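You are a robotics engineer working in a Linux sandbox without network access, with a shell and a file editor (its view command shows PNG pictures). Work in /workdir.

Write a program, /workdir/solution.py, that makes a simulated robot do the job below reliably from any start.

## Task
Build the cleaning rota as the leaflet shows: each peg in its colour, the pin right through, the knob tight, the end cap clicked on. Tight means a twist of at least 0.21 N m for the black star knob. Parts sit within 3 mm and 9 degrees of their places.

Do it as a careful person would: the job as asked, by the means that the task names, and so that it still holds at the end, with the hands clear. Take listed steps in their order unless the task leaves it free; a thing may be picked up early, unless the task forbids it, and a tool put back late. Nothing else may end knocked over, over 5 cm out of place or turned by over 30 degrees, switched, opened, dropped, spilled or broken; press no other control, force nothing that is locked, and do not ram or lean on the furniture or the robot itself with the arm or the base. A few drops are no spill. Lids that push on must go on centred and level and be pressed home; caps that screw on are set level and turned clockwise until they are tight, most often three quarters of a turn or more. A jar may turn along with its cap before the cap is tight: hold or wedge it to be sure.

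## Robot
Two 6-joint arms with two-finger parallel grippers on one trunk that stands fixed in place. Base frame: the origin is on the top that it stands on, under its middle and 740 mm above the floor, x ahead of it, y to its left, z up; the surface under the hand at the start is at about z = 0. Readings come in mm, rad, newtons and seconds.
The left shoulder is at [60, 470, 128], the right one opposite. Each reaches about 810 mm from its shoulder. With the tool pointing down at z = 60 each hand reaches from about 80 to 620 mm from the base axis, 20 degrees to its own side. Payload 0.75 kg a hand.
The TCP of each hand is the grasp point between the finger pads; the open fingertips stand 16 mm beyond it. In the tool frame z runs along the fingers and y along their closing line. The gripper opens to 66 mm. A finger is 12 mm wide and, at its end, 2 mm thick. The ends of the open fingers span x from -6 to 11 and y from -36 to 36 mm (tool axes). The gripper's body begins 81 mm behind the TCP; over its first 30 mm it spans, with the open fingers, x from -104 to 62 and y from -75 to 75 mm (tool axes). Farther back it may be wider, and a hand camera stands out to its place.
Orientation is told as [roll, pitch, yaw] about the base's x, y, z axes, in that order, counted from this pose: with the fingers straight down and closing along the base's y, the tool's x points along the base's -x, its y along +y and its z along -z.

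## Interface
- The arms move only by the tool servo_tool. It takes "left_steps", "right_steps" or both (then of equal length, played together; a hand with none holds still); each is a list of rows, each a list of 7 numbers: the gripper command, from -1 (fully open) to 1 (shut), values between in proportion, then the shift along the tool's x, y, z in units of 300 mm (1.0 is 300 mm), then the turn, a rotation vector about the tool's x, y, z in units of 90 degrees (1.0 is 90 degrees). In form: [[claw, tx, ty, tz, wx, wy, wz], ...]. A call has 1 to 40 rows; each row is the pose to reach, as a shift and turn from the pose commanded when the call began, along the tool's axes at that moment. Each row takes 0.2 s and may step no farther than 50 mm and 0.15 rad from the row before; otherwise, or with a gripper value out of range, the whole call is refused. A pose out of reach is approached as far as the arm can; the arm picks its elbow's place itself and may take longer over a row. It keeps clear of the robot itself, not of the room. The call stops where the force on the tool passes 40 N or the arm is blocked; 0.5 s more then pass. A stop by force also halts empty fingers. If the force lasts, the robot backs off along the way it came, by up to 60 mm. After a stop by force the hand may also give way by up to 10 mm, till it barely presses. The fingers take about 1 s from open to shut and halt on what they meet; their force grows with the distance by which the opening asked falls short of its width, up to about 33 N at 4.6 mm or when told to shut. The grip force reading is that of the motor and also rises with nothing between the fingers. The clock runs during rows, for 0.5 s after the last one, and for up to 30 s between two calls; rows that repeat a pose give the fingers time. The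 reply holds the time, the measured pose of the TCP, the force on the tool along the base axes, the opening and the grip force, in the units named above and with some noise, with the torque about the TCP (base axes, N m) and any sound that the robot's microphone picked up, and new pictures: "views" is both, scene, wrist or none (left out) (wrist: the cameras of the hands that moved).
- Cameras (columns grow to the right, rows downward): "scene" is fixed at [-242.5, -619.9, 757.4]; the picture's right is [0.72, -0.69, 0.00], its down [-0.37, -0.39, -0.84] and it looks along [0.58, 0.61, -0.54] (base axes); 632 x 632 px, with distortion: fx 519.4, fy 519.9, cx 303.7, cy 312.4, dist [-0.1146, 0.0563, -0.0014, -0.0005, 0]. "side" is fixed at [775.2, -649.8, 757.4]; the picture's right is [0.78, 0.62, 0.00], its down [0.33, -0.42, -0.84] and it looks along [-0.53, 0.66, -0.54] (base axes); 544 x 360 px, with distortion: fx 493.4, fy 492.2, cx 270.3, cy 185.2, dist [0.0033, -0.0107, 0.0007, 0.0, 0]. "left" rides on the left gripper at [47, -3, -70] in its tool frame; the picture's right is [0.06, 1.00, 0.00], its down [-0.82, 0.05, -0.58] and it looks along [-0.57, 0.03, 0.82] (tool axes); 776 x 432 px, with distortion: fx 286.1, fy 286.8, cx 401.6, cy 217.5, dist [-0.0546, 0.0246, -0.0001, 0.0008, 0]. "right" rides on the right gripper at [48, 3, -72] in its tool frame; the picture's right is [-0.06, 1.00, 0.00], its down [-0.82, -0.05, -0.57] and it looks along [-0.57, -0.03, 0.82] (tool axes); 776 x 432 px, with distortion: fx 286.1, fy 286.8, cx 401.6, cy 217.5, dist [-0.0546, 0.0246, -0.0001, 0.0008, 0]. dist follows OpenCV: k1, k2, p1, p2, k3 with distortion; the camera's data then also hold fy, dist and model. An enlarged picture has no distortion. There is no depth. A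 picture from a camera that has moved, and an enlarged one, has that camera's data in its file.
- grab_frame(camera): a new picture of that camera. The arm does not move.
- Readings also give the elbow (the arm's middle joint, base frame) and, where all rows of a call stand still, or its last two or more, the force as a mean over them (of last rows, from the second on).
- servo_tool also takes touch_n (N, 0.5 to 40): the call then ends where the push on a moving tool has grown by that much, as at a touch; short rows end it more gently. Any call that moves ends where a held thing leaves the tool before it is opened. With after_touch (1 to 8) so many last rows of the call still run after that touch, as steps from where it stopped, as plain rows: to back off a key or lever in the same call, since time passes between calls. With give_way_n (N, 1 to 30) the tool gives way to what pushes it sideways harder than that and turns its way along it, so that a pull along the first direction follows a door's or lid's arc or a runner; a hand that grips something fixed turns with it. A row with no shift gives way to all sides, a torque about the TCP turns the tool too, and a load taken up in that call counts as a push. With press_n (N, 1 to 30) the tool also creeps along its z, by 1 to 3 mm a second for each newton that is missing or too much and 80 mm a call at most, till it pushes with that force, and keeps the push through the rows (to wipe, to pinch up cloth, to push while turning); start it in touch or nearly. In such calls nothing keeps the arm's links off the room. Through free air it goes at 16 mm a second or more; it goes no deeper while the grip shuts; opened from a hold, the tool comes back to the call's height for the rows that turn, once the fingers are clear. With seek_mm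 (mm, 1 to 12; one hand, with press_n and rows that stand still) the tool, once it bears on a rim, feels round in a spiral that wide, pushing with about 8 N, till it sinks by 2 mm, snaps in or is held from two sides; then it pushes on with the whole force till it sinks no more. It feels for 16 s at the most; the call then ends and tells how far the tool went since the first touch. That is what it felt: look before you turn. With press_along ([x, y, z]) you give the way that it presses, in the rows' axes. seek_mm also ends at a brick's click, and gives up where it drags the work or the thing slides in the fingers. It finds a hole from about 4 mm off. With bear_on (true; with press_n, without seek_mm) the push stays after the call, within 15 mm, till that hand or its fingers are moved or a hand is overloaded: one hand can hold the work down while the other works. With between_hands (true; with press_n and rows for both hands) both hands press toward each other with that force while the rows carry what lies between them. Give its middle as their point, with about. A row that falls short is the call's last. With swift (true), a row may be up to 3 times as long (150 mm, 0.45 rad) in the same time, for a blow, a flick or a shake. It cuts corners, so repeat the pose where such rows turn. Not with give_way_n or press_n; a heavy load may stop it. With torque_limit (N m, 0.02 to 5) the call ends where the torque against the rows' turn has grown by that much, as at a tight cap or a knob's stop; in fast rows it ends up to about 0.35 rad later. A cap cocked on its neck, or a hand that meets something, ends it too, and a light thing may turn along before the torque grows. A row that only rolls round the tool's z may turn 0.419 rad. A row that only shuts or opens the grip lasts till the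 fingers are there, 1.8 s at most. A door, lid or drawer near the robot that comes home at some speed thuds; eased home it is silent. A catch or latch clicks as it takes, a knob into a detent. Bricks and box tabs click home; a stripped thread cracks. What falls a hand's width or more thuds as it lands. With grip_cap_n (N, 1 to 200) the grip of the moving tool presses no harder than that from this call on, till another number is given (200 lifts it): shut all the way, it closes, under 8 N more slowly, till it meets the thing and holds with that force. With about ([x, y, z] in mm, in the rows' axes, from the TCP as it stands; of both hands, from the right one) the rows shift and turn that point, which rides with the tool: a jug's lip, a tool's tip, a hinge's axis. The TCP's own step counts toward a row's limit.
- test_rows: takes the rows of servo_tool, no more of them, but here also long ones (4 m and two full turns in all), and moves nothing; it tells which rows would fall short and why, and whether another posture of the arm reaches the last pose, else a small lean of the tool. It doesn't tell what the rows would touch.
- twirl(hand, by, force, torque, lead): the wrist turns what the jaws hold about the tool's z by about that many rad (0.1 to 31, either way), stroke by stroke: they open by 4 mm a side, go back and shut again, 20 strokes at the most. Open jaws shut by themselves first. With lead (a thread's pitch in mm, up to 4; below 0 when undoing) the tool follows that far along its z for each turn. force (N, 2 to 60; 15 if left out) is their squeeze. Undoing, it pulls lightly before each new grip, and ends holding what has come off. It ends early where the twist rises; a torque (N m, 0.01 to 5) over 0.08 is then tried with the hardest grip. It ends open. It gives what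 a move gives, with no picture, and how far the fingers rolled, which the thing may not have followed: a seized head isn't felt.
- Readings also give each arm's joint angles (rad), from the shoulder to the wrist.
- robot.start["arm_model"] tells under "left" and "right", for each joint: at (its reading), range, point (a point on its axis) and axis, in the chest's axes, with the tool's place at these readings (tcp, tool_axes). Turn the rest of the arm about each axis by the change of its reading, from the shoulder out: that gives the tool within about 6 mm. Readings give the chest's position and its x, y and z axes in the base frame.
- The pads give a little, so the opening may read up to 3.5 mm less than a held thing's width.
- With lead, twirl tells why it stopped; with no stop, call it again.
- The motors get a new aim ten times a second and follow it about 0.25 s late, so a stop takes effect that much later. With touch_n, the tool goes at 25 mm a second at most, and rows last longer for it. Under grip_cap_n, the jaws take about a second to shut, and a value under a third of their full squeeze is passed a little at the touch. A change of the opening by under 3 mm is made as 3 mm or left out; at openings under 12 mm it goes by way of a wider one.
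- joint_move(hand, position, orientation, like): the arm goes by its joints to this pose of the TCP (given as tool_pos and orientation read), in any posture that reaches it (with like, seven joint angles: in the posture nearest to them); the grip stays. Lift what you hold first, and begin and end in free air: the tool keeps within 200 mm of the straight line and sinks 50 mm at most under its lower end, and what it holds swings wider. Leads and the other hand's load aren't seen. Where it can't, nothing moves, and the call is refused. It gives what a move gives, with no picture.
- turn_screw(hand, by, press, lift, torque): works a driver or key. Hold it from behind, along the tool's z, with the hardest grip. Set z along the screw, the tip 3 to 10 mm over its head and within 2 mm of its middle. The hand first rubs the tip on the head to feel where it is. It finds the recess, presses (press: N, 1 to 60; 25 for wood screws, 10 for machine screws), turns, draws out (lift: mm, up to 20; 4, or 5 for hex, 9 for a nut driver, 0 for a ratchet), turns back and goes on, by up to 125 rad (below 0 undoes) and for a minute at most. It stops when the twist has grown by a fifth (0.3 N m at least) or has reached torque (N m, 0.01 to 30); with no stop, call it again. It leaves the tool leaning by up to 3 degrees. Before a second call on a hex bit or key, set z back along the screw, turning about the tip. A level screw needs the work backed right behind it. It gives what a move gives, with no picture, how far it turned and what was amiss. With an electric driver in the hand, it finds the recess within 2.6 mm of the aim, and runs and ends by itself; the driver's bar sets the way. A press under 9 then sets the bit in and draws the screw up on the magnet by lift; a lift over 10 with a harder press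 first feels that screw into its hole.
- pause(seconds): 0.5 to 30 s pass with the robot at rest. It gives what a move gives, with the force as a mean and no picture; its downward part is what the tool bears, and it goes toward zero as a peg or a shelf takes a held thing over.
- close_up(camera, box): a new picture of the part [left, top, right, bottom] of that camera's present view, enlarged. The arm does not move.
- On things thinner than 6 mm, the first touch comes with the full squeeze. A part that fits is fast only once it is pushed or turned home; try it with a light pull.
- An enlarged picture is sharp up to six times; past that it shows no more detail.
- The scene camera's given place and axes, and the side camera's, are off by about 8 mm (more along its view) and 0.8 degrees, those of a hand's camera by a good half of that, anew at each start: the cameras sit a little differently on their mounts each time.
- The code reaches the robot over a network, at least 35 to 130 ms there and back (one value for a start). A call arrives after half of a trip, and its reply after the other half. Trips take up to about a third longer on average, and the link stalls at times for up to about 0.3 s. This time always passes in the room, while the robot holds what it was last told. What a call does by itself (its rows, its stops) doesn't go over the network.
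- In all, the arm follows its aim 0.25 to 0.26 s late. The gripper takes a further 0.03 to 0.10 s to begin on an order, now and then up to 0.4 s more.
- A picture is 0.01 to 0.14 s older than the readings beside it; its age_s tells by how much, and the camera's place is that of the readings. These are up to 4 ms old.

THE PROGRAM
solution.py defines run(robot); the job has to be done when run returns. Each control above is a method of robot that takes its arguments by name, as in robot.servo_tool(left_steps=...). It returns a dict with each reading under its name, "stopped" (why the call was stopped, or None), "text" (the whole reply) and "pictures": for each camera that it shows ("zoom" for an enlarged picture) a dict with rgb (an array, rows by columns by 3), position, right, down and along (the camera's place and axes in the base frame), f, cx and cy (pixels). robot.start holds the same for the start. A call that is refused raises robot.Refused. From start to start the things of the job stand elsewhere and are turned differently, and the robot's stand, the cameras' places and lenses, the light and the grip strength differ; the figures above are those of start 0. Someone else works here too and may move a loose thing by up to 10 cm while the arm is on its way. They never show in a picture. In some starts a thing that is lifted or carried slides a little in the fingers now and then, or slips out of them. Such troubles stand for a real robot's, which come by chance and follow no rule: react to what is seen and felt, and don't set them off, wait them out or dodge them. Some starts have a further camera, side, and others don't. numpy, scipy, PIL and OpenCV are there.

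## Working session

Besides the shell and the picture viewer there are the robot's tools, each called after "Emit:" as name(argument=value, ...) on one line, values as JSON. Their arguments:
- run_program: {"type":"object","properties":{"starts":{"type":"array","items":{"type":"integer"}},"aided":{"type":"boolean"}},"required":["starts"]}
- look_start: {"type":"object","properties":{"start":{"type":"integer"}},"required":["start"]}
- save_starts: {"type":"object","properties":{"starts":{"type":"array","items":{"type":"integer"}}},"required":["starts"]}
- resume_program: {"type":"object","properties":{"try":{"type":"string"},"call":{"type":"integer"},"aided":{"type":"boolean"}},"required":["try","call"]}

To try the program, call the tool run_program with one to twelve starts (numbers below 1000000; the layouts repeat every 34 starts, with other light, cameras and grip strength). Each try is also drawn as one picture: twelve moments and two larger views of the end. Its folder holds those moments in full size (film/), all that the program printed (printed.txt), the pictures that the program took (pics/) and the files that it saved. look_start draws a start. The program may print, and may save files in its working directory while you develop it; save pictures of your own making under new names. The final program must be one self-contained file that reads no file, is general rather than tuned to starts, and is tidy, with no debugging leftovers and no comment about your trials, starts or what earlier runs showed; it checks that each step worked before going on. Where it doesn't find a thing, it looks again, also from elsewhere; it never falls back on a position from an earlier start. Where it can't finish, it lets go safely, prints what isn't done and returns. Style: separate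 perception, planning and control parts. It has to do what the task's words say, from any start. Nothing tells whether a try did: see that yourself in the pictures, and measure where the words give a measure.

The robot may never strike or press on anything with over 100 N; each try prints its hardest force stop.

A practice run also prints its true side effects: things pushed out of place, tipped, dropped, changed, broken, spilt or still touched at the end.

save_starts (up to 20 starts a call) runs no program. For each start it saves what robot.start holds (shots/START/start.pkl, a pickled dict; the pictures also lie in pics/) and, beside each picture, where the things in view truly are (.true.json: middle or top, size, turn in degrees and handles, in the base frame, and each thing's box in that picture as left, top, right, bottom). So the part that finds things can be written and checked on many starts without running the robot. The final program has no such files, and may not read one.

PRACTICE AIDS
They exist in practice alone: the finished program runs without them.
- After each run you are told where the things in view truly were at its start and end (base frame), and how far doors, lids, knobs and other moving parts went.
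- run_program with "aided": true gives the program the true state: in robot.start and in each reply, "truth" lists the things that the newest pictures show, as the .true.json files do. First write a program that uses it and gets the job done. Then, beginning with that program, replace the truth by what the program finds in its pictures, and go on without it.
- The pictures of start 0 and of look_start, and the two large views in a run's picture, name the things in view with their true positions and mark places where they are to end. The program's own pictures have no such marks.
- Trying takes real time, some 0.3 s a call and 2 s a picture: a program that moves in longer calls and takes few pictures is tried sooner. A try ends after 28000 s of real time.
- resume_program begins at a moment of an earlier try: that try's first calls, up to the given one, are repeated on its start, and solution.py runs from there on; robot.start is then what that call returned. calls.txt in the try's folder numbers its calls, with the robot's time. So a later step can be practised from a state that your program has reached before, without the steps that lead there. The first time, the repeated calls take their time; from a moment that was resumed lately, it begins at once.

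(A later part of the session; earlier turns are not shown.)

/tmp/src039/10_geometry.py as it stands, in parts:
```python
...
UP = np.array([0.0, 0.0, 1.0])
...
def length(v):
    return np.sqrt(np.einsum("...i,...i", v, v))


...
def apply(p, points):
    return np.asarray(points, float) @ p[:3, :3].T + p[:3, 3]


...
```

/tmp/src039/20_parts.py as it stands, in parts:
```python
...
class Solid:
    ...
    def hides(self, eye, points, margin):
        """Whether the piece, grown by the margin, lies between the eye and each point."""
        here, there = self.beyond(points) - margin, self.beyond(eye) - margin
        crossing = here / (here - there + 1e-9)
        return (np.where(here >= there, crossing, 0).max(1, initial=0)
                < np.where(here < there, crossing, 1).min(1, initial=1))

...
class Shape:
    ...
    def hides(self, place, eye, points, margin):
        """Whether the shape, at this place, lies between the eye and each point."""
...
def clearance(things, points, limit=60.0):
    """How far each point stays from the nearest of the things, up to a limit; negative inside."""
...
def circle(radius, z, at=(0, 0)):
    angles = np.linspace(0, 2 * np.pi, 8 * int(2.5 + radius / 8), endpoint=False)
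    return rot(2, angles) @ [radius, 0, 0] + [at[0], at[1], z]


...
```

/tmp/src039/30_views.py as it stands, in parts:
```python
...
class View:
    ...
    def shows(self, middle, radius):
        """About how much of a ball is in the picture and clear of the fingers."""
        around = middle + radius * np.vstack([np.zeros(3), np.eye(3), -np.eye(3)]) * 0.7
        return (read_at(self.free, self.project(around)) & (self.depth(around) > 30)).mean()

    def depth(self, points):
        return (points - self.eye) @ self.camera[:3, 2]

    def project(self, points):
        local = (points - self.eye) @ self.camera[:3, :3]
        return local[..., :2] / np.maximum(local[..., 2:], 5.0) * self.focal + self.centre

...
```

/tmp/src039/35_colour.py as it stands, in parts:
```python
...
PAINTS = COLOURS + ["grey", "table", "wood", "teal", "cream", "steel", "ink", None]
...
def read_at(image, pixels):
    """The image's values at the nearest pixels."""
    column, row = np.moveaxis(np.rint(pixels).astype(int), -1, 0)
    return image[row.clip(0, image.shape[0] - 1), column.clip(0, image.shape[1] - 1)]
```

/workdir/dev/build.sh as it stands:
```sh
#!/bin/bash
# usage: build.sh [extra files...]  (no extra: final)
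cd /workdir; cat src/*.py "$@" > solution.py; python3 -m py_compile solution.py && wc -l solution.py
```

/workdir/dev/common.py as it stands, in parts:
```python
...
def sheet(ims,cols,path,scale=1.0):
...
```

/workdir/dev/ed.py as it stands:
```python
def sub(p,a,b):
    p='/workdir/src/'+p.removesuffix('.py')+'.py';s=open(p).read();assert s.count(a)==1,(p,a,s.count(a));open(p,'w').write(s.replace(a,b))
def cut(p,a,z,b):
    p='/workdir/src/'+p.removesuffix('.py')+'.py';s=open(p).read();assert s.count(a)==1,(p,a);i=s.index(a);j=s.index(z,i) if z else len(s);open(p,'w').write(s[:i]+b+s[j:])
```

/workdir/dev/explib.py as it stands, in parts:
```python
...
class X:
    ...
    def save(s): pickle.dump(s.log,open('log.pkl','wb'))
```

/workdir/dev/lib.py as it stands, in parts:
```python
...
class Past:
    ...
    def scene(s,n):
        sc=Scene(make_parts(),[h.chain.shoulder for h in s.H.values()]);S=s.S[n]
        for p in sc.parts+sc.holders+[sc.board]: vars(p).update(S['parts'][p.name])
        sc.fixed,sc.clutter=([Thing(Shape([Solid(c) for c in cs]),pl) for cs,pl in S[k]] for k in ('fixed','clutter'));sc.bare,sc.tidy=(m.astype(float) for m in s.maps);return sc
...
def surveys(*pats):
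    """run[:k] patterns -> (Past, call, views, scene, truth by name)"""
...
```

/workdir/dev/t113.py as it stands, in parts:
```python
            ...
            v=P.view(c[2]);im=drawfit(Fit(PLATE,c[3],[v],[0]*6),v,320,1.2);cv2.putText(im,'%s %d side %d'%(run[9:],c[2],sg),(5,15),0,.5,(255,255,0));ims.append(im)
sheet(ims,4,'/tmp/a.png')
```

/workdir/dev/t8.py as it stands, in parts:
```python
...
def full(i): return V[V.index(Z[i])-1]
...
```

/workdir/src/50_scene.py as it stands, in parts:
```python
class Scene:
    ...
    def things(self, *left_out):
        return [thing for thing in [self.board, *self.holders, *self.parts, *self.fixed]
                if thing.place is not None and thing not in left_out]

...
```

```bash
cd /workdir/dev && cat t103.py && cat two.sh && cat ../src/35_colour.py && cat > t114.py <<'EOF'
from lib import *
# labels round a true part in a survey: run:k name
for P,n,V,sc,T in surveys(sys.argv[1]):
    t=[t for k,t in T.items() if sys.argv[2] in k][0];c=np.array(t['centre']);ims=[]
    V.sort(key=lambda v:-v.shows(c,25)/length(v.eye-c))
    pal=np.random.default_rng(3).integers(0,255,(40,3)).astype(np.uint8)
    for nm,col in dict(yellow=(255,255,0),wood=(150,100,50),orange=(255,128,0),table=(120,160,120),white=(255,255,255),black=(0,0,0),red=(255,0,0),green=(0,200,0),blue=(0,0,255),purple=(160,0,200)).items(): pal[PAINTS.index(nm)]=col
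    for v in V[:6]:
        p=v.project(c);k=200/(110*v.focal[0]/v.depth(c));M=np.array([[k,0,100-k*p[0]],[0,k,100-k*p[1]]])
        ims.append(np.vstack([cv2.warpAffine(v.rgb,M,(200,200),flags=cv2.INTER_CUBIC).astype(np.uint8),cv2.warpAffine(pal[v.labels],M,(200,200),flags=0)]))
    Image.fromarray(np.hstack(ims)).save('/tmp/a.png')
EOF
python3 t114.py 039_start24 yellow
```

```text
from lib import *
NAMES=None
def tname(p,T):
    k={'pin':'lock pin','plate':'plate','disc':'disc','cap':'end cap'}.get(p.name,p.name)
    c=[t for n,t in T.items() if (n.startswith(p.name.split()[0]) and 'room' in n if p.is_peg else k in n)]
    return c[0] if c else None
for P,n,V,sc,T in surveys(*sys.argv[1:]):
    votes=Votes(V);F={};find=sc.find;sc.named['pin'].refuted=()
    def f(parts,votes,least):
        find(parts,votes,least)
        for p,fit in sc.fits: F.setdefault(p.name,[]).append(fit)
    sc.find=f;t0=time.process_time();sc.take_stock(votes);o=['%.0fs'%(time.process_time()-t0)]
    for p in sc.holders+sc.parts:
        if p.built: continue
        t=tname(p,T) if p in sc.parts else None
        if p.place is None: o.append(p.name+' MISSING');continue
        d=length(p.middle-t['centre']) if t else 0
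        rival=[f for f in F[p.name] if length(apply(f.place,p.shape.middle)-p.middle)>25 and is_vacant(f,sc.things())]
        r=max([f.score for f in rival],default=0)
        if d>(28 if p.name=='pointer' else 9) or r>.7*p.score or p.name in('pin','block'): o.append('%s %.2f/%.2f%s'%(p.name[:5],p.score,r,' OFF%d'%d if d>9 else ''))
    print(P.run[1:3]+P.run[9:].rjust(3,'_'),*o,flush=True)
#!/bin/bash
HALF=0 python3 "$@" > /tmp/h0 2>&1 & HALF=1 python3 "$@" > /tmp/h1 2>&1; wait; cat /tmp/h0 /tmp/h1

# ======================================================================================
# Perception: colours
# ======================================================================================

PAINTS = COLOURS + ["grey", "table", "wood", "teal", "cream", "steel", "ink", None]
# How much a pixel that is named by one paint speaks for another; plain paints show as mere edges.
ALIKE = {"white": {"grey": 0.8}, "black": {"grey": 0.6}, "cream": {"white": 1, "grey": 0.8},
         "steel": {"white": 1, "grey": 1, "black": 0.7, "wood": 0.4}, "orange": {"wood": 0.3}, "wood": {"orange": 0.6},
         "teal": {"blue": 0.5, "black": 0.6}}
LIKENESS = np.array([[ALIKE.get(a, {}).get(b, a == b) for b in PAINTS] for a in PAINTS], np.float32)
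PLAIN = np.array([paint in ("ink", None) for paint in PAINTS])
UNPAINTED = PLAIN + 0.6 * np.array([paint == "steel" for paint in PAINTS])
SHADE = np.array([{"ink": 1, "cream": -1}.get(paint, 0) for paint in PAINTS])


def name_colours(rgb, table):
    """The paint of each pixel, judged against the colour that the table has for this camera."""
    balance = (np.array([0.915, 1.0, 0.885]) / table).astype(np.float32)
    red, green, blue = cv2.split(cv2.GaussianBlur(rgb * balance, (0, 0), 0.8))
    light = (red + green + blue) / 3
    warm, sunny = (red - green) / (light + 0.15), ((red + green) / 2 - blue) / (light + 0.15)
    depth, hue = cv2.cartToPolar(warm, sunny, angleInDegrees=True)
    faded = light / (light + 0.15)
    rules = [("white", rgb.min(2) > 235),
             ("table", (np.hypot(warm + 0.1 * faded, 0.7 * (sunny - 0.09 * faded)) < 0.055 * faded) & (light > 0.22)),
             ("black", (depth < 0.18) & (light < 0.55)),
             ("grey", (depth < 0.18) & (light < 0.95)),
             ("white", depth < 0.18),
             ("red", ((hue < 40) | (hue > 345)) & (depth > 0.3)),
             ("orange", (hue < 64) & (depth > 0.72)),
             ("yellow", (hue > 70) & (hue < 115) & (depth > 0.48)),
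             ("wood", (hue < 115) | (hue > 345)),
             ("green", hue < 190), ("teal", hue < 233), ("blue", hue < 272)]
    return np.select([rule for _, rule in rules], [PAINTS.index(paint) for paint, _ in rules],
                     PAINTS.index("purple")).astype(np.uint8)


def table_colour(views):
    """The commonest colour where these views meet the table."""
    pixels, colours = np.mgrid[4:views[0].size[0]:8, 4:views[0].size[1]:8].reshape(2, -1).T, []
    for view in views:
        x, y, _ = view.at_height(pixels, 0).T
        on_table = (x > 0) & (x < 480) & (y > -380) & (y < 750) & read_at(view.free, pixels)
        colours.append(read_at(cv2.blur(view.rgb, (5, 5)), pixels[on_table]))
    colours = np.vstack(colours).astype(float)
    colours = colours[(colours.min(1) > 50) & (colours.max(1) < 245)]
    tints = np.log(colours[:, ::2] / colours[:, 1:2])
    greenish = tints.sum(1) < np.percentile(tints.sum(1), 50)
    for reach in (0.1, 0.06, 0.04):
        greenish = length(tints - np.median(tints[greenish], 0)) < reach
    return np.median(colours[greenish], 0)


def read_at(image, pixels):
    """The image's values at the nearest pixels."""
    column, row = np.moveaxis(np.rint(pixels).astype(int), -1, 0)
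    return image[row.clip(0, image.shape[0] - 1), column.clip(0, image.shape[1] - 1)]
```

View /tmp/a.png

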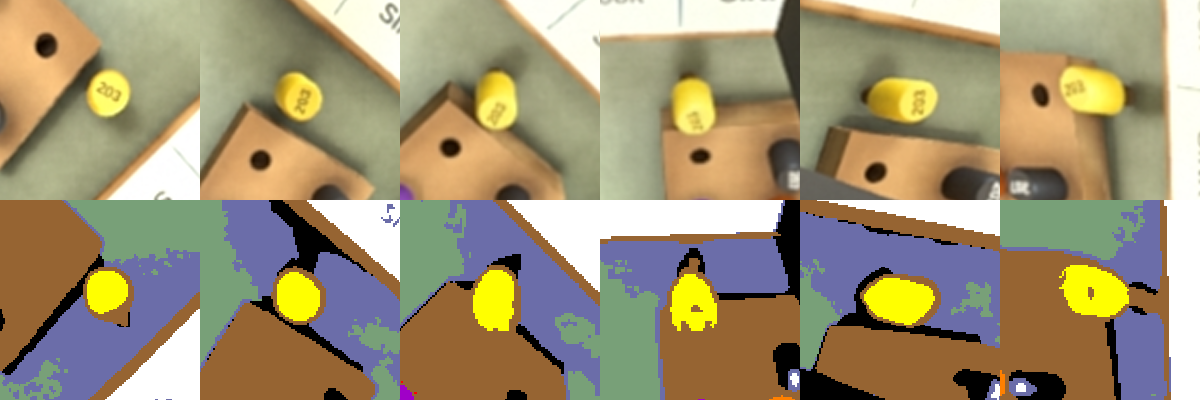

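```bash
cd /workdir/dev && cat > t115.py <<'EOF'
from lib import *
# colour of the table near wood, vs spacer, pin
ims=[]
for P,n,V,sc,T in surveys(*sys.argv[1:]):
    sc=P.scene(n+2);im=np.full((300,300,3),255,np.uint8);px=lambda w,s:np.c_[150+600*w,240-600*s].astype(int)
    g=np.mgrid[100:520:5,-250:600:5,1:2].reshape(3,-1).T.astype(float);th=sc.things();d=clearance([sc.holders[0],sc.board],g);c=clearance(th,g)
    sets=[(g[(c>50)][::9],(0,160,0),th),(g[(d>5)&(d<30)&(c>5)],(255,0,0),th),(apply(sc.named['spacer'].place,circle(11,8)),(0,0,255),[]),(apply(sc.named['pin'].place,np.outer(np.arange(3,58,2.),UP)),(0,0,0),[]),(apply(sc.named['white peg'].place,circle(10,25)),(0,200,255),[])]
    for pts,col,scr in sets:
        for v in V:
            if v.hand is not P.H['left']: continue
            p=v.project(pts);ok=read_at(v.free,p)&(v.depth(pts)>30)&(length(pts-v.eye)<450)
            for t in scr: ok[ok]=~t.shape.hides(t.place,v.eye,pts[ok],4)
            if not ok.any(): continue
            r,gr,b=(read_at(cv2.GaussianBlur(v.rgb.astype(np.float32),(0,0),.8),p[ok])*np.array([.915,1,.885])/v.hand.table).T;l=(r+gr+b)/3
            q=px((r-gr)/l,((r+gr)/2-b)/l).clip(0,299);im[q[:,1],q[:,0]]=col
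    cv2.ellipse(im,(90,186),(33,47),0,0,360,(0,0,0));cv2.circle(im,(150,240),3,(255,0,255));cv2.putText(im,P.run,(5,12),0,.4,(0,0,0));ims.append(im)
sheet(ims,4,'/tmp/a.png')
EOF
python3 t115.py '039*' 038_start20
```

```text
(no output)
```

View /tmp/a.png

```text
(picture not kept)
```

```bash
cd /workdir/dev && cat > e_.py <<'EOF'
from ed import *
sub('35_colour','''    rules = [("white", rgb.min(2) > 235),
             ("table", (np.hypot(warm + 0.1 * faded, 0.7 * (sunny - 0.09 * faded)) < 0.055 * faded) & (light > 0.22)),
''','''    in_the_open = np.hypot(warm + 0.1 * faded, 0.7 * (sunny - 0.09 * faded)) < 0.055 * faded
    lit_by_wood = np.hypot(warm + 0.058 * faded, 0.5 * (sunny - 0.165 * faded)) < 0.033 * faded
    rules = [("white", rgb.min(2) > 235),
             ("table", (in_the_open | lit_by_wood) & (light > 0.22)),
''')
EOF
python3 e_.py; timeout 570 bash two.sh t103.py '037_start18:01' '037_start1[456]' '037_start?' '033*' '031*' '039_start2[1348]'
```

```text
37_18 17s block 0.69/0.00 pin 0.44/0.30
37_18 14s block 0.70/0.00 pin 0.44/0.30
37_15 17s block 0.84/0.00 pin 0.48/0.31
37__6 16s block 0.84/0.00 pin 0.46/0.30
33_10 16s block 0.85/0.00 pin 0.50/0.34
33_29 16s block 0.72/0.07 pin 0.52/0.30
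33__5 17s block 0.85/0.00 pin 0.52/0.30
33__8 17s block 0.87/0.00 pin 0.55/0.31
31_12 17s block 0.83/0.00 pin 0.55/0.30
31__2 17s block 0.86/0.00 pin 0.48/0.30
31__4 15s block 0.74/0.00 pin 0.64/0.19 red p 0.81/0.60
39_23 17s block 0.81/0.00 pin 0.51/0.32
39_28 16s block 0.78/0.00 pin 0.48/0.45
37_14 17s block 0.87/0.00 pin 0.46/0.31
37_16 17s block 0.78/0.00 pin 0.50/0.30
37__9 17s block 0.83/0.00 pin 0.47/0.30
33_13 18s block 0.76/0.00 pin 0.58/0.20
33__3 17s block 0.86/0.00 pin 0.49/0.32
33__7 17s block 0.84/0.00 pin 0.54/0.31
31__1 17s block 0.82/0.00 pin 0.47/0.32 red p 0.78/0.54
31_17 17s block 0.86/0.00 disc 0.81/0.00 OFF9 pin 0.45/0.30
31_27 18s block 0.74/0.00 pin 0.50/0.30
39_21 17s block 0.88/0.00 pin 0.51/0.32
39_24 16s block 0.87/0.00 disc 0.85/0.00 OFF10 pin 0.50/0.31
```

```bash
cd /workdir && bash dev/build.sh dev/trace.py dev/xlib.py; rm -rf /tmp/src040; cp -r src /tmp/src040
```

```text
2171 solution.py
```

Emit:
run_program(starts=[31,32,33,10,11,12,18], aided=true)

```text
start 31: the program ran to its end; ended at 3228 s after 1828 calls; force stops 0; side effects: none; picture: runs/040_start31/film.png
truly, at the start (base frame, mm): rota board middle [273.0, 84.0, 55.0], turned 1.0 degrees; flat spacer middle [467.0, 74.0, 4.0], turned -13.0 degrees; rota disc middle [246.0, 416.0, 14.0], turned 83.0 degrees; red room peg middle [321.0, -178.0, 26.0], turned -90.0 degrees; orange room peg middle [369.0, -132.0, 26.0], turned -90.0 degrees; yellow room peg middle [321.0, -86.0, 26.0], turned -90.0 degrees; green room peg middle [210.0, -254.0, 20.0], turned -30.0 degrees; blue room peg middle [369.0, -178.0, 26.0], turned -90.0 degrees; purple room peg middle [167.0, -120.0, 20.0], turned -101.0 degrees; black room peg middle [369.0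, -86.0, 26.0], turned -90.0 degrees; white room peg middle [504.0, -233.0, 20.0], turned -161.0 degrees; red pointer middle [375.0, 291.0, 4.0], turned 159.0 degrees; lock pin middle [508.0, -315.0, 7.0], turned 121.0 degrees; tall collar middle [168.0, -208.0, 10.0], turned 98.0 degrees; title plate middle [441.0, -92.0, 31.0], turned -96.0 degrees; black star knob middle [220.0, -151.0, 8.0], turned -53.0 degrees
truly, at the end (base frame, mm): rota board middle [270.0, 87.0, 55.0], turned 1.0 degrees; flat spacer middle [270.0, 78.0, 22.0], turned 14.0 degrees; rota disc middle [270.0, 78.0, 40.0], turned 2.0 degrees; red room peg middle [291.0, 131.0, 41.0], turned 28.0 degrees; orange room peg middle [322.0, 102.0, 41.0], turned 18.0 degrees; yellow room peg middle [324.0, 57.0, 41.0], turned -169.0 degrees; green room peg middle [293.0, 25.0, 41.0], turned -102.0 degrees; blue room peg middle [249.0, 24.0, 41.0], turned 80.0 degrees; purple room peg middle [217.0, 54.0, 41.0], turned -5.0 degrees; black room peg middle [216.0, 98.0, 41.0], turned -139.0 degrees; white room peg middle [246.0, 130.0, 41.0], turned -86.0 degrees; red pointer middle [271.0, 53.0, 58.0], turned 1.0 degrees; lock pin middle [271.0, 44.0, 48.0], turned 139.0 degrees; tall collar middle [271.0, 78.0, 72.0], turned -66.0 degrees; title plate middle [140.0, -128.0, 3.0], turned -90.0 degrees; black star knob middle [271.0, 77.0, 89.0], turned 4.0 degrees
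green peg: it is not where it was
knob: it is not in its place, or has jolted others out of theirs
plate: it does not go in
plate: it is not to be seen
plate: it is not to be seen
plate: it is not to be seen
plate: it is not to be seen
Not done: plate

start 32: the program ran to its end; ended at 1233 s after 826 calls; force stops 0; side effects: none; picture: runs/040_start32/film.png
truly, at the start (base frame, mm): rota board middle [317.0, 238.0, 55.0], turned -89.0 degrees; flat spacer middle [83.0, 103.0, 4.0], turned 92.0 degrees; rota disc middle [264.0, 510.0, 14.0], turned -169.0 degrees; red room peg middle [324.0, -13.0, 26.0], turned -90.0 degrees; orange room peg middle [373.0, 33.0, 26.0], turned -90.0 degrees; yellow room peg middle [325.0, 79.0, 26.0], turned -90.0 degrees; green room peg middle [256.0, -38.0, 20.0], turned -51.0 degrees; blue room peg middle [372.0, -13.0, 26.0], turned -90.0 degrees; purple room peg middle [263.0, 56.0, 20.0], turned -5.0 degrees; black room peg middle [373.0, 79.0, 26.0], turned -90.0 degrees; white room peg middle [377.0, -141.0, 20.0], turned -142.0 degrees; red pointer middle [575.0, 526.0, 4.0], turned 72.0 degrees; lock pin middle [525.0, -90.0, 7.0], turned -99.0 degrees; tall collar middle [130.0, 189.0, 10.0], turned 84.0 degrees; title plate middle [437.0, 23.0, 31.0], turned -86.0 degrees; black star knob middle [218.0, -125.0, 8.0], turned 5.0 degrees
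truly, at the end (base frame, mm): rota board middle [317.0, 238.0, 55.0], turned -89.0 degrees; flat spacer middle [306.0, 237.0, 22.0], turned 136.0 degrees; rota disc middle [306.0, 238.0, 40.0], turned -89.0 degrees; red room peg middle [360.0, 217.0, 41.0], turned -32.0 degrees; orange room peg middle [330.0, 185.0, 41.0], turned -70.0 degrees; yellow room peg middle [285.0, 185.0, 41.0], turned -114.0 degrees; green room peg middle [253.0, 215.0, 41.0], turned -49.0 degrees; blue room peg middle [253.0, 259.0, 41.0], turned 0.0 degrees; purple room peg middle [283.0, 291.0, 41.0], turned 9.0 degrees; black room peg middle [328.0, 292.0, 41.0], turned -107.0 degrees; white room peg middle [359.0, 261.0, 41.0], turned -62.0 degrees; red pointer middle [282.0, 237.0, 58.0], turned -89.0 degrees; lock pin middle [273.0, 237.0, 48.0], turned -168.0 degrees; tall collar middle [307.0, 237.0, 72.0], turned -177.0 degrees; title plate middle [430.0, 240.0, 41.0], turned -89.0 degrees; black star knob middle [307.0, 238.0, 89.0], turned 169.0 degrees
The rota is built.

start 33: the program ran to its end; ended at 1389 s after 878 calls; force stops 0; side effects: none; picture: runs/040_start33/film.png
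truly, at the start (base frame, mm): rota board middle [338.0, 185.0, 55.0], turned -100.0 degrees; flat spacer middle [92.0, 70.0, 4.0], turned 10.0 degrees; rota disc middle [244.0, 428.0, 14.0], turned 173.0 degrees; red room peg middle [321.0, -128.0, 26.0], turned -90.0 degrees; orange room peg middle [369.0, -82.0, 26.0], turned -90.0 degrees; yellow room peg middle [276.0, 4.0, 20.0], turned 103.0 degrees; green room peg middle [321.0, -174.0, 26.0], turned -90.0 degrees; blue room peg middle [369.0, -128.0, 26.0], turned -90.0 degrees; purple room peg middle [321.0, -82.0, 26.0], turned -90.0 degrees; black room peg middle [352.0, 17.0, 20.0], turned -149.0 degrees; white room peg middle [369.0, -174.0, 26.0], turned -90.0 degrees; red pointer middle [381.0, 446.0, 4.0], turned 124.0 degrees; lock pin middle [430.0, -267.0, 7.0], turned -131.0 degrees; tall collar middle [370.0, -285.0, 10.0], turned -71.0 degrees; title plate middle [453.0, -63.0, 31.0], turned -83.0 degrees; black star knob middle [185.0, -125.0, 8.0], turned -3.0 degrees
truly, at the end (base frame, mm): rota board middle [337.0, 186.0, 55.0], turned -101.0 degrees; flat spacer middle [326.0, 188.0, 22.0], turned -28.0 degrees; rota disc middle [328.0, 188.0, 40.0], turned -101.0 degrees; red room peg middle [376.0, 156.0, 41.0], turned -73.0 degrees; orange room peg middle [339.0, 132.0, 41.0], turned -174.0 degrees; yellow room peg middle [296.0, 140.0, 41.0], turned 85.0 degrees; green room peg middle [272.0, 177.0, 41.0], turned 41.0 degrees; blue room peg middle [280.0, 220.0, 41.0], turned -59.0 degrees; purple room peg middle [316.0, 245.0, 41.0], turned -157.0 degrees; black room peg middle [360.0, 236.0, 41.0], turned -118.0 degrees; white room peg middle [385.0, 199.0, 41.0], turned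 -11.0 degrees; red pointer middle [303.0, 193.0, 58.0], turned -102.0 degrees; lock pin middle [295.0, 195.0, 48.0], turned 158.0 degrees; tall collar middle [328.0, 188.0, 72.0], turned -18.0 degrees; title plate middle [448.0, 165.0, 41.0], turned -101.0 degrees; black star knob middle [327.0, 188.0, 89.0], turned -138.0 degrees
The rota is built.

start 10: the program ran to its end; ended at 1615 s after 1043 calls; force stops 0; side effects: none; picture: runs/040_start10/film.png
truly, at the start (base frame, mm): rota board middle [364.0, 153.0, 55.0], turned -85.0 degrees; flat spacer middle [161.0, 64.0, 4.0], turned 152.0 degrees; rota disc middle [284.0, 433.0, 14.0], turned 142.0 degrees; red room peg middle [321.0, -128.0, 26.0], turned -90.0 degrees; orange room peg middle [369.0, -82.0, 26.0], turned -90.0 degrees; yellow room peg middle [245.0, -24.0, 20.0], turned 158.0 degrees; green room peg middle [447.0, -235.0, 20.0], turned -87.0 degrees; blue room peg middle [369.0, -128.0, 26.0], turned -90.0 degrees; purple room peg middle [260.0, -81.0, 20.0], turned -88.0 degrees; black room peg middle [353.0, 8.0, 10.0], turned -156.0 degrees; white room peg middle [282.0, -249.0, 20.0], turned -163.0 degrees; red pointer middle [470.0, 454.0, 4.0], turned -88.0 degrees; lock pin middle [528.0, -208.0, 7.0], turned 152.0 degrees; tall collar middle [180.0, -25.0, 10.0], turned -72.0 degrees; title plate middle [451.0, -51.0, 31.0], turned -81.0 degrees; black star knob middle [124.0, -222.0, 8.0], turned -50.0 degrees
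truly, at the end (base frame, mm): rota board middle [359.0, 157.0, 55.0], turned -86.0 degrees; flat spacer middle [349.0, 156.0, 22.0], turned -163.0 degrees; rota disc middle [350.0, 157.0, 40.0], turned -85.0 degrees; red room peg middle [405.0, 139.0, 41.0], turned 85.0 degrees; orange room peg middle [376.0, 106.0, 41.0], turned 3.0 degrees; yellow room peg middle [332.0, 102.0, 41.0], turned -116.0 degrees; green room peg middle [298.0, 131.0, 41.0], turned -143.0 degrees; blue room peg middle [294.0, 175.0, 41.0], turned -24.0 degrees; purple room peg middle [323.0, 208.0, 41.0], turned -99.0 degrees; black room peg middle [367.0, 212.0, 41.0], turned -14.0 degrees; white room peg middle [401.0, 184.0, 41.0], turned -49.0 degrees; red pointer middle [325.0, 155.0, 58.0], turned -86.0 degrees; lock pin middle [316.0, 154.0, 48.0], turned 131.0 degrees; tall collar middle [350.0, 156.0, 72.0], turned 8.0 degrees; title plate middle [472.0, 166.0, 41.0], turned -86.0 degrees; black star knob middle [349.0, 156.0, 89.0], turned -89.0 degrees
yellow peg: it is not where it was
The rota is built.

start 11: the program ran to its end; ended at 1711 s after 1040 calls; force stops 0; side effects: none; picture: runs/040_start11/film.png
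truly, at the start (base frame, mm): rota board middle [311.0, 345.0, 55.0], turned -92.0 degrees; flat spacer middle [213.0, 130.0, 4.0], turned 37.0 degrees; rota disc middle [183.0, 649.0, 14.0], turned -109.0 degrees; red room peg middle [321.0, 72.0, 26.0], turned -90.0 degrees; orange room peg middle [369.0, 118.0, 26.0], turned -90.0 degrees; yellow room peg middle [265.0, 157.0, 20.0], turned -86.0 degrees; green room peg middle [230.0, 13.0, 20.0], turned -169.0 degrees; blue room peg middle [369.0, 72.0, 26.0], turned -90.0 degrees; purple room peg middle [321.0, 118.0, 26.0], turned -90.0 degrees; black room peg middle [369.0, 164.0, 26.0], turned -90.0 degrees; white room peg middle [387.0, -78.0, 20.0], turned 69.0 degrees; red pointer middle [547.0, 631.0, 4.0], turned -82.0 degrees; lock pin middle [595.0, 75.0, 7.0], turned -153.0 degrees; tall collar middle [69.0, 242.0, 10.0], turned 176.0 degrees; title plate middle [460.0, 129.0, 31.0], turned -87.0 degrees; black star knob middle [154.0, 117.0, 8.0], turned 160.0 degrees
truly, at the end (base frame, mm): rota board middle [310.0, 345.0, 55.0], turned -92.0 degrees; flat spacer middle [300.0, 346.0, 22.0], turned 120.0 degrees; rota disc middle [300.0, 345.0, 40.0], turned -91.0 degrees; red room peg middle [353.0, 322.0, 41.0], turned -40.0 degrees; orange room peg middle [321.0, 292.0, 41.0], turned -91.0 degrees; yellow room peg middle [277.0, 293.0, 41.0], turned -94.0 degrees; green room peg middle [246.0, 325.0, 41.0], turned -46.0 degrees; blue room peg middle [247.0, 369.0, 41.0], turned -104.0 degrees; purple room peg middle [279.0, 399.0, 41.0], turned -68.0 degrees; black room peg middle [323.0, 398.0, 41.0], turned -32.0 degrees; white room peg middle [354.0, 366.0, 41.0], turned 147.0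 degrees; red pointer middle [276.0, 346.0, 58.0], turned -93.0 degrees; lock pin middle [267.0, 346.0, 48.0], turned -39.0 degrees; tall collar middle [300.0, 345.0, 72.0], turned -94.0 degrees; title plate middle [423.0, 342.0, 41.0], turned -92.0 degrees; black star knob middle [300.0, 346.0, 89.0], turned 171.0 degrees
pin: the fingers missed it
pin: the fingers cannot get at it
pin: it is not where it was
The rota is built.

start 12: the program ran to its end; ended at 1416 s after 907 calls; force stops 0; side effects: none; picture: runs/040_start12/film.png
truly, at the start (base frame, mm): rota board middle [361.0, 151.0, 55.0], turned -90.0 degrees; flat spacer middle [479.0, -283.0, 4.0], turned 89.0 degrees; rota disc middle [305.0, 441.0, 14.0], turned 102.0 degrees; red room peg middle [321.0, -128.0, 26.0], turned -90.0 degrees; orange room peg middle [369.0, -82.0, 26.0], turned -90.0 degrees; yellow room peg middle [272.0, -36.0, 20.0], turned 86.0 degrees; green room peg middle [209.0, -239.0, 20.0], turned -14.0 degrees; blue room peg middle [369.0, -128.0, 26.0], turned -90.0 degrees; purple room peg middle [207.0, 0.0, 20.0], turned -49.0 degrees; black room peg middle [359.0, 7.0, 20.0], turned -81.0 degrees; white room peg middle [358.0, -224.0, 10.0], turned -10.0 degrees; red pointer middle [435.0, 374.0, 4.0], turned 161.0 degrees; lock pin middle [540.0, -153.0, 7.0], turned 10.0 degrees; tall collar middle [85.0, -35.0, 10.0], turned 61.0 degrees; title plate middle [469.0, -71.0, 31.0], turned -96.0 degrees; black star knob middle [216.0, -160.0, 8.0], turned -42.0 degrees
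truly, at the end (base frame, mm): rota board middle [359.0, 153.0, 55.0], turned -91.0 degrees; flat spacer middle [349.0, 153.0, 22.0], turned 164.0 degrees; rota disc middle [350.0, 153.0, 40.0], turned -92.0 degrees; red room peg middle [403.0, 130.0, 41.0], turned -43.0 degrees; orange room peg middle [370.0, 100.0, 41.0], turned -157.0 degrees; yellow room peg middle [326.0, 101.0, 41.0], turned 6.0 degrees; green room peg middle [296.0, 133.0, 41.0], turned 102.0 degrees; blue room peg middle [297.0, 177.0, 41.0], turned -51.0 degrees; purple room peg middle [329.0, 207.0, 41.0], turned -54.0 degrees; black room peg middle [373.0, 206.0, 41.0], turned -65.0 degrees; white room peg middle [403.0, 174.0, 41.0], turned -43.0 degrees; red pointer middle [325.0, 154.0, 58.0], turned -91.0 degrees; lock pin middle [316.0, 154.0, 48.0], turned 167.0 degrees; tall collar middle [350.0, 153.0, 72.0], turned -57.0 degrees; title plate middle [473.0, 152.0, 41.0], turned -91.0 degrees; black star knob middle [349.0, 154.0, 89.0], turned 44.0 degrees
The rota is built.

start 18: the program ran to its end; ended at 1449 s after 945 calls; force stops 0; side effects: none; picture: runs/040_start18/film.png
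truly, at the start (base frame, mm): rota board middle [271.0, 202.0, 55.0], turned 100.0 degrees; flat spacer middle [224.0, -120.0, 4.0], turned 177.0 degrees; rota disc middle [250.0, 471.0, 14.0], turned 13.0 degrees; red room peg middle [209.0, -40.0, 20.0], turned -63.0 degrees; orange room peg middle [369.0, -82.0, 26.0], turned -90.0 degrees; yellow room peg middle [200.0, 7.0, 20.0], turned 94.0 degrees; green room peg middle [226.0, -256.0, 20.0], turned 89.0 degrees; blue room peg middle [369.0, -128.0, 26.0], turned -90.0 degrees; purple room peg middle [263.0, 26.0, 20.0], turned 113.0 degrees; black room peg middle [369.0, -36.0, 26.0], turned -90.0 degrees; white room peg middle [365.0, -234.0, 20.0], turned -152.0 degrees; red pointer middle [435.0, 474.0, 4.0], turned 34.0 degrees; lock pin middle [434.0, -223.0, 7.0], turned 174.0 degrees; tall collar middle [310.0, -275.0, 10.0], turned -165.0 degrees; title plate middle [477.0, -43.0, 31.0], turned -103.0 degrees; black star knob middle [87.0, -112.0, 8.0], turned -87.0 degrees
truly, at the end (base frame, mm): rota board middle [267.0, 205.0, 55.0], turned 100.0 degrees; flat spacer middle [277.0, 207.0, 22.0], turned -3.0 degrees; rota disc middle [277.0, 207.0, 40.0], turned 101.0 degrees; red room peg middle [220.0, 219.0, 41.0], turned -15.0 degrees; orange room peg middle [245.0, 255.0, 41.0], turned -26.0 degrees; yellow room peg middle [288.0, 264.0, 41.0], turned 108.0 degrees; green room peg middle [325.0, 239.0, 41.0], turned 60.0 degrees; blue room peg middle [333.0, 196.0, 41.0], turned -72.0 degrees; purple room peg middle [308.0, 159.0, 41.0], turned 93.0 degrees; black room peg middle [266.0, 150.0, 41.0], turned -41.0 degrees; white room peg middle [229.0, 175.0, 41.0], turned -117.0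 degrees; red pointer middle [301.0, 212.0, 58.0], turned 100.0 degrees; lock pin middle [309.0, 213.0, 48.0], turned -66.0 degrees; tall collar middle [277.0, 208.0, 72.0], turned -94.0 degrees; title plate middle [156.0, 186.0, 41.0], turned 101.0 degrees; black star knob middle [277.0, 207.0, 89.0], turned -170.0 degrees
The rota is built.
```

```bash
cd /workdir/dev; python3 ev.py 040_start{31,32,33,10,11,12,18} | sed 's/ | [0-9]* [a-z]* L-\?0\b\( |\)/\1/g' | cut -c1-520
```

```text
== 040_start31
51 spacer L0 | 123 pointer L0 | 159 pin R-87> | 180 pin L53 | 213 white R0> | 274 green R37
276 SETBACK green peg it is not where it was 
337 green R137> | 360 green L53> | 422 red R0> | 482 blue R15 | 521 black R0> | 581 yellow L15 | 623 orange R0> | 682 purple L15 | 734 collar R28 | 779 knob L28
   868 [l z100 w27] board(1) -2 3 0 0 0; disc(1) -3 4 0 -1 0
   878 [l z100 w27] red(1) -28 23 33 -55 176; purple(1) 18 151 0 -138 110; black(1) -4 4 26 15 19; white(1) -85 57 -13 114 90 T
   879 [l z100 w27] red(1) 31 27 -46 -35 -86; purple(1) -23 174 -30 169 -20; black(1) -43 30 -39 -42 72; white(1) -116 44 -18 -175 0
   880 [l z100 w45] white(1) -53 19 0 0 0 T T
911 SETBACK knob it is not in its place, or has jolted others out of theirs 
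971 white L87> | 990 white L53> | 1048 black L-37> | 1144 red L105> | 1165 red L53> | 1235 purple L53> | 1256 purple L0 T T T | 1338 cap L0 snap | 1382 plate R0> | 1403 plate L0 B1452 B1464 B1476 B1488 B1512 B1560 B1575
1577 SETBACK plate it does not go in 
   1578 [l z141 w5] plate(1) -64 -230 60 -63 -2
   1579 [l z60 w5] plate(1) -48 -100 -80 -28 2
   1581 [l z48 w5] plate(1) -5 -1 -12 0 0
   1586 [l z87 w15] plate(1) -14 0 -19 0 70
1646 SETBACK plate it is not to be seen 
1707 SETBACK plate it is not to be seen 
1767 SETBACK plate it is not to be seen 
1826 SETBACK plate it is not to be seen 
1828 END cpu 328 mem 622
== 040_start32
50 spacer L0 | 121 pointer L0 | 157 pin R87> | 180 pin L53 | 213 white R0> | 272 green L0 | 311 red L0 B335 | 417 black L0 | 493 orange L0 | 590 collar L0 | 621 knob L15 T T T | 748 cap L0 snap | 789 plate L15
826 END cpu 96 mem 367
== 040_start33
50 spacer L0 | 85 disc L15 | 157 pin R53 | 191 white R0> | 252 green R0> | 313 red R0> | 373 blue R0> | 432 black L0 | 508 orange L15 | 572 purple L15 | 626 collar R15> | 680 knob L15 T T T | 801 cap L0 snap | 841 plate L37
878 END cpu 117 mem 407
== 040_start10
50 spacer L0 | 121 pointer L0 | 154 pin R-87> | 175 pin L53 | 209 white R0> | 270 green R0> | 332 red R0> | 352 red L15 | 393 blue R0> | 454 black R-87> | 476 black L53> | 534 yellow L0
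536 SETBACK yellow peg it is not where it was 
597 yellow L53> | 669 orange R0> | 689 orange L-15 | 741 purple L-15 | 818 knob L37
   895 [l z98 w27] board(1) -3 2 0 -1 0
   905 [l z99 w27] disc(1) -3 3 0 0 0 T T T
959 cap L0 snap | 1005 plate L37
1043 END cpu 149 mem 439
== 040_start11
50 spacer L0 | 135 pointer L0 | 169 pin L-70>
179 SETBACK pin the fingers missed it 
241 SETBACK pin the fingers cannot get at it 
300 pin L-15
302 SETBACK pin it is not where it was 
361 pin L53> | 381 pin L53 | 413 white R0> | 474 green L0 | 564 blue L0 | 653 yellow L0 | 729 purple L0 | 806 knob L0 T T T | 926 cap L0 snap | 967 plate L0 B988 B1004
1040 END cpu 178 mem 518
== 040_start12
52 spacer R0> | 109 disc L0 | 180 pin R53 | 213 white R87> | 235 white L53> | 296 green R0> | 357 red R0> | 376 red L-15 | 417 blue R0> | 476 black L0 | 554 orange R0> | 574 orange L15 | 661 collar L15 | 699 knob L28
   747 [l z99 w27] disc(1) -1 2 0 -2 0 T T T
823 cap L0 snap | 869 plate L45
907 END cpu 121 mem 368
== 040_start18
50 spacer L15 | 126 pointer L0 | 159 pin R-122> | 179 pin R-87> | 199 pin L53 | 231 white R0> | 292 green R0> | 353 red L0 | 392 blue R0> | 451 black L-15 | 542 orange R0> | 613 purple L0 | 662 collar R0> | 682 collar L15 | 713 knob L15
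   759 [l z98 w27] board(1) -3 3 0 0 0; disc(1) -3 4 0 0 0 T T T
834 cap L0 snap | 888 plate R-15> | 908 plate L0
945 END cpu 127 mem 470
```

```bash
cd /workdir/dev && awk '$1>=1382 && $1<=1590' ../runs/040_start31/trace.txt | grep -v "down 22\|down 19\|down 16\|zoom" | sed 's/ or #.*//; s/  */ /g' | cut -c1-90 | awk '/down/{printf " |%s %s,%s,%s %s", $3,$4,$5,$6,$7; next} /held/{h=$0; if ($0 ~ /SLID/) print; next} {printf "\n%s", $0}' | cut -c1-330 | awk 'length>70 || !/track board/' 
```

```text
1382 PLATE right 0.0 1.4 relay t1646 cpu261
1384 track plate #568 s0.53 v0.57 [0.2 0.8 0 0 0 0]
1389 shut 4.8 [-0.7 -0.2 -1.9] [-0.4 0 -0.3]
1401 track plate #573 s0.71 v0.78 [0.4 -0.8 0 0 0 0.3]
1403 PLATE left 0.0 0.2 t2376 cpu263
1406 track plate #574 s0.66 v1.00 [0.1 0.3 0 0 0 0]
1411 shut 4.8 [2.4 0.2 0.7] [-1.8 -0.1 -0.8]1416 held #577 s0.62 v0.70 [-0.3 0 0.5 0.1 -0.3 0.1] SLID #578 s0.73 v0.71 [0.8 -0.3 -1.8 

1424 track board #585 s0.73 v0.16 [-0.2 0 0 0 0 -0.1] |13.5 -0.89,-0.13,-0.28 4.2 |11.8 -0.98,-0.34,-0.59 4.7 |10.9 -0.94,-0.23,-1.24 8.1 |10.3 -0.77,0.01,-0.80 4.4
1436 track board #592 s0.74 v0.16 [0.0 -0.1 0.3 0 0 0] |13.5 0.18,0.87,0.04 3.7 |11.8 0.30,0.67,-0.60 7.6 |10.9 0.23,0.74,-1.51 7.3 |10.3 0.05,1.12,-1.87 8.9
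1448 track board #599 s0.75 v0.15 [-0.1 0.1 -0.1 0 0 0] |13.5 0.14,0.28,0.05 3.9 |11.8 0.12,0.18,-0.40 4.4 |9.0 -0.35,0.69,-2.65 13.1
1452 more 11.8 18.0
1452 BALK
1460 track board #606 s0.74 v0.15 [-0.3 0.1 -0.2 0 0 -0.1] |13.5 0.78,-0.85,1.13 -1.6 |11.8 -0.32,0.48,-0.27 7.5 |9.0 -0.67,1.55,-2.93 14.9
1464 more 11.9 19.9
1464 BALK
1472 track board #613 s0.73 v0.15 [-0.2 -0.1 0.1 0 0 0] |13.5 0.12,-0.23,-0.44 6.2 |11.8 -0.00,-0.04,-2.19 7.7 |9.0 -1.24,0.70,-3.85 16.0
1476 more 12.6 18.4
1476 BALK
1484 track board #620 s0.72 v0.14 [-0.3 0 -0.1 0 0 -0.1] |13.5 0.44,0.39,-0.31 3.0 |11.8 0.37,0.06,-1.59 8.1 |9.0 -0.61,0.75,-3.56 14.2
1488 more 12.5 23.3
1488 BALK
1496 track board #627 s0.71 v0.14 [-0.1 -0.2 0.2 0 0 -0.1] |13.5 1.12,0.44,0.34 7.3 |11.8 0.87,1.05,-1.16 8.7 |10.9 0.43,1.07,-1.55 9.2 |10.3 0.04,0.90,-1.64 11.3
1508 track board #634 s0.68 v0.14 [0.1 0.3 0 0 0 0.1] |13.5 -0.08,0.37,-0.18 2.9 |11.8 -0.37,0.29,-0.93 7.1 |9.0 -1.21,0.48,-2.94 12.3
1512 more 11.8 19.2
1512 BALK
1515 track board #637 s0.71 v0.14 [0.2 -0.2 -0.1 0 0 0]1520 held #638 s0.43 v0.59 [-0.3 -0.1 -0.2 0.3 0.5 -0.2] SLID #639 s0.60 v0.59 [-1.7 -0.4 

1528 track board #647 s0.70 v0.14 [-0.1 0 -0.1 0 0 0] |13.5 -0.43,-1.74,0.94 3.2 |11.8 -0.55,-1.61,-0.36 4.5 |10.9 -0.58,-1.78,-0.06 5.0 |10.3 -0.47,-1.94,0.66 3.5
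1540 track board #654 s0.71 v0.14 [0.2 -0.1 0 0 0 0] |13.5 0.22,-1.84,0.80 3.3 |11.8 -0.24,-2.01,0.52 6.0 |10.9 0.11,-2.55,1.64 2.9 |10.3 0.11,-2.48,1.04 1.3
1552 track board #661 s0.69 v0.14 [0.0 0.1 -0.1 0 0 0] |13.5 0.93,-0.96,0.27 -0.5 |11.8 0.10,-0.87,0.33 2.8 |9.0 -0.60,-0.96,-0.34 7.5 |7.0 -1.02,-0.77,-2.01 11.1
1557 more 8.1 12.7 |4.5 -4.30,-1.58,-0.83 14.4 |1.0 -4.47,-1.52,-4.16 21.9
1560 more 5.0 30.8
1560 BALK
1568 track board #668 s0.68 v0.13 [0 0.1 -0.1 0 0 -0.1] |13.5 -0.20,0.10,0.14 4.2 |11.8 0.07,-0.21,-0.29 4.4 |9.0 -0.07,-0.23,-0.22 4.5 |7.0 -0.68,-0.36,-0.68 4.9 |4.5 -0.56,-0.88,-1.35 11.2 |1.0 -0.80,-0.68,-4.40 21.0
1575 more 5.3 27.6
1575 BALK
1577 SETBACK plate it does not go in 
1587 track plate #671 s0.34 v0.82 [1.9 3.9 0 0 0 -0.3]
```

```bash
cd /workdir/dev && for s in 31 10 18; do grep twist ../runs/040_start$s/trace.txt | sed 's/  */ /g' | head -11; echo; done
```

```text
818 twist 5.5 False 5.5 0.06 26.8 [-0.4 0.5 0.4] [1.6 -4.3 3.2] knob 273 74 96 y69 t0 board 273 84 55 y1 t0
828 twist 5.5 False 5.5 0.07 26.6 [0.2 -0.3 2.1] [2.4 -6.2 -0.6] knob 273 74 95 y115 t0 board 273 84 55 y1 t0
838 twist 5.5 False 5.5 0.09 26.6 [0.4 0 1.1] [3.5 -4.5 -0.8] knob 273 74 94 y162 t0 board 273 84 55 y1 t0
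848 twist 5.5 False 5.5 0.01 26.6 [2.1 -1.9 2.8] [3.4 -6.7 6.8] knob 272 76 93 y-153 t0 board 272 86 55 y1 t0
858 twist 5.5 False 5.5 0.06 26.6 [0.6 -0.5 3.2] [-0.8 2.0 -0.8] knob 272 76 91 y-107 t0 board 272 86 55 y1 t0
868 twist 5.5 False 5.4 0.09 26.8 [1.7 -1.6 1.6] [0.0 1.2 0.1] knob 271 77 90 y-61 t0 board 271 87 55 y1 t0
878 twist 5.5 True 5.0 -0.28 26.8 [0.2 -0.1 1.3] [1.2 -0.9 -0.4] knob 271 77 89 y10 t0 board 270 87 55 y1 t0
888 twist 0.6 True 0.4 -0.03 26.8 [0.6 1.5 -0.9] [0.9 -0.2 0.1] knob 271 77 89 y4 t0 board 270 87 55 y1 t0
897 twist 0.5 True 0.4 -0.08 26.8 [0.0 0.1 -0.5] [-0.1 0.3 1.2] knob 271 77 89 y3 t0 board 270 87 55 y1 t0
1314 twist 5.5 True 0.1 -0.15 27.1 [0.5 1.9 1.3] [0.9 -0.3 -3.7] knob 270 77 89 y17 t0 board 270 87 55 y1 t0
1323 twist 0.6 True 0.4 -0.01 26.8 [-0.2 -0.3 0.1] [0.2 -1.7 1.0] knob 270 77 89 y4 t0 board 270 87 55 y1 t0

865 twist 5.5 False 5.5 0.02 27.0 [-0.1 0 2.7] [-4.5 5.0 1.1] knob 354 152 96 y-33 t0 board 364 153 55 y-85 t0
875 twist 5.5 False 5.5 0.02 28.1 [-0.7 -0.3 0.4] [1.7 -1.1 -0.2] knob 353 153 95 y11 t0 board 363 154 55 y-85 t0
885 twist 5.5 False 5.5 0.03 28.1 [1.7 -1.2 2.2] [2.6 -3.0 2.1] knob 352 153 94 y54 t0 board 362 154 55 y-86 t0
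895 twist 5.5 False 5.5 0.05 27.4 [0.6 -1.3 2.9] [3.9 -6.4 2.2] knob 351 155 92 y94 t0 board 361 155 55 y-86 t0
905 twist 5.5 False 5.4 0.08 26.6 [1.4 -1.5 1.9] [3.8 -2.7 0.2] knob 350 156 91 y136 t0 board 360 156 55 y-86 t0
915 twist 5.5 False 5.4 0.11 26.6 [0.1 0 0.7] [4.4 -3.6 0.6] knob 350 156 90 y-179 t0 board 360 156 55 y-86 t0
925 twist 5.5 True 4.5 -0.14 26.6 [1.1 0.1 1.0] [-3.3 3.9 0.2] knob 350 156 89 y-79 t0 board 360 157 55 y-86 t0
935 twist 0.6 True 0.7 -0.04 26.6 [-0.3 -0.5 0.3] [-2.7 2.3 -0.6] knob 349 156 89 y-88 t0 board 359 157 55 y-86 t0
945 twist 0.5 True -0.1 -0.10 26.6 [-0.4 0 0.3] [-2.6 3.5 -2.0] knob 349 156 89 y-89 t0 board 359 157 55 y-86 t0

749 twist 5.5 False 5.5 0.02 26.9 [-2.0 1.1 1.0] [-0.8 2.0 4.2] knob 279 205 96 y-99 t0 board 269 203 55 y100 t0
759 twist 5.5 False 5.5 0.05 26.7 [2.8 -2.3 1.9] [1.9 -1.9 -0.2] knob 278 207 95 y-51 t0 board 268 205 55 y100 t0
769 twist 5.5 False 5.4 0.11 26.7 [0.3 -0.1 1.6] [3.7 -3.0 7.9] knob 277 207 94 y-5 t0 board 268 205 55 y100 t0
779 twist 5.5 False 5.4 0.14 26.7 [0.4 0.3 0.5] [5.1 -4.9 3.2] knob 277 207 93 y42 t0 board 268 205 55 y100 t0
789 twist 5.5 False 5.4 0.07 26.7 [-0.5 0.5 0.9] [2.5 -2.3 3.9] knob 277 207 91 y88 t0 board 268 205 55 y100 t0
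799 twist 5.5 False 5.4 0.10 26.7 [0.3 0.1 1.7] [3.0 -1.9 1.1] knob 277 207 90 y134 t0 board 267 205 55 y100 t0
809 twist 5.5 True 5.1 -0.25 26.9 [0.5 0.3 1.8] [-0.3 0.3 0.1] knob 277 207 89 y-161 t0 board 267 205 55 y100 t0
819 twist 0.6 True 0.5 -0.03 26.7 [-0.3 -0.9 0.1] [-0.1 1.8 1.2] knob 277 207 89 y-170 t0 board 267 205 55 y100 t0
828 twist 0.5 True 0.5 -0.09 26.9 [0.2 0.9 -1.0] [-1.5 1.4 0.6] knob 277 207 89 y-170 t0 board 267 205 55 y100 t0
```

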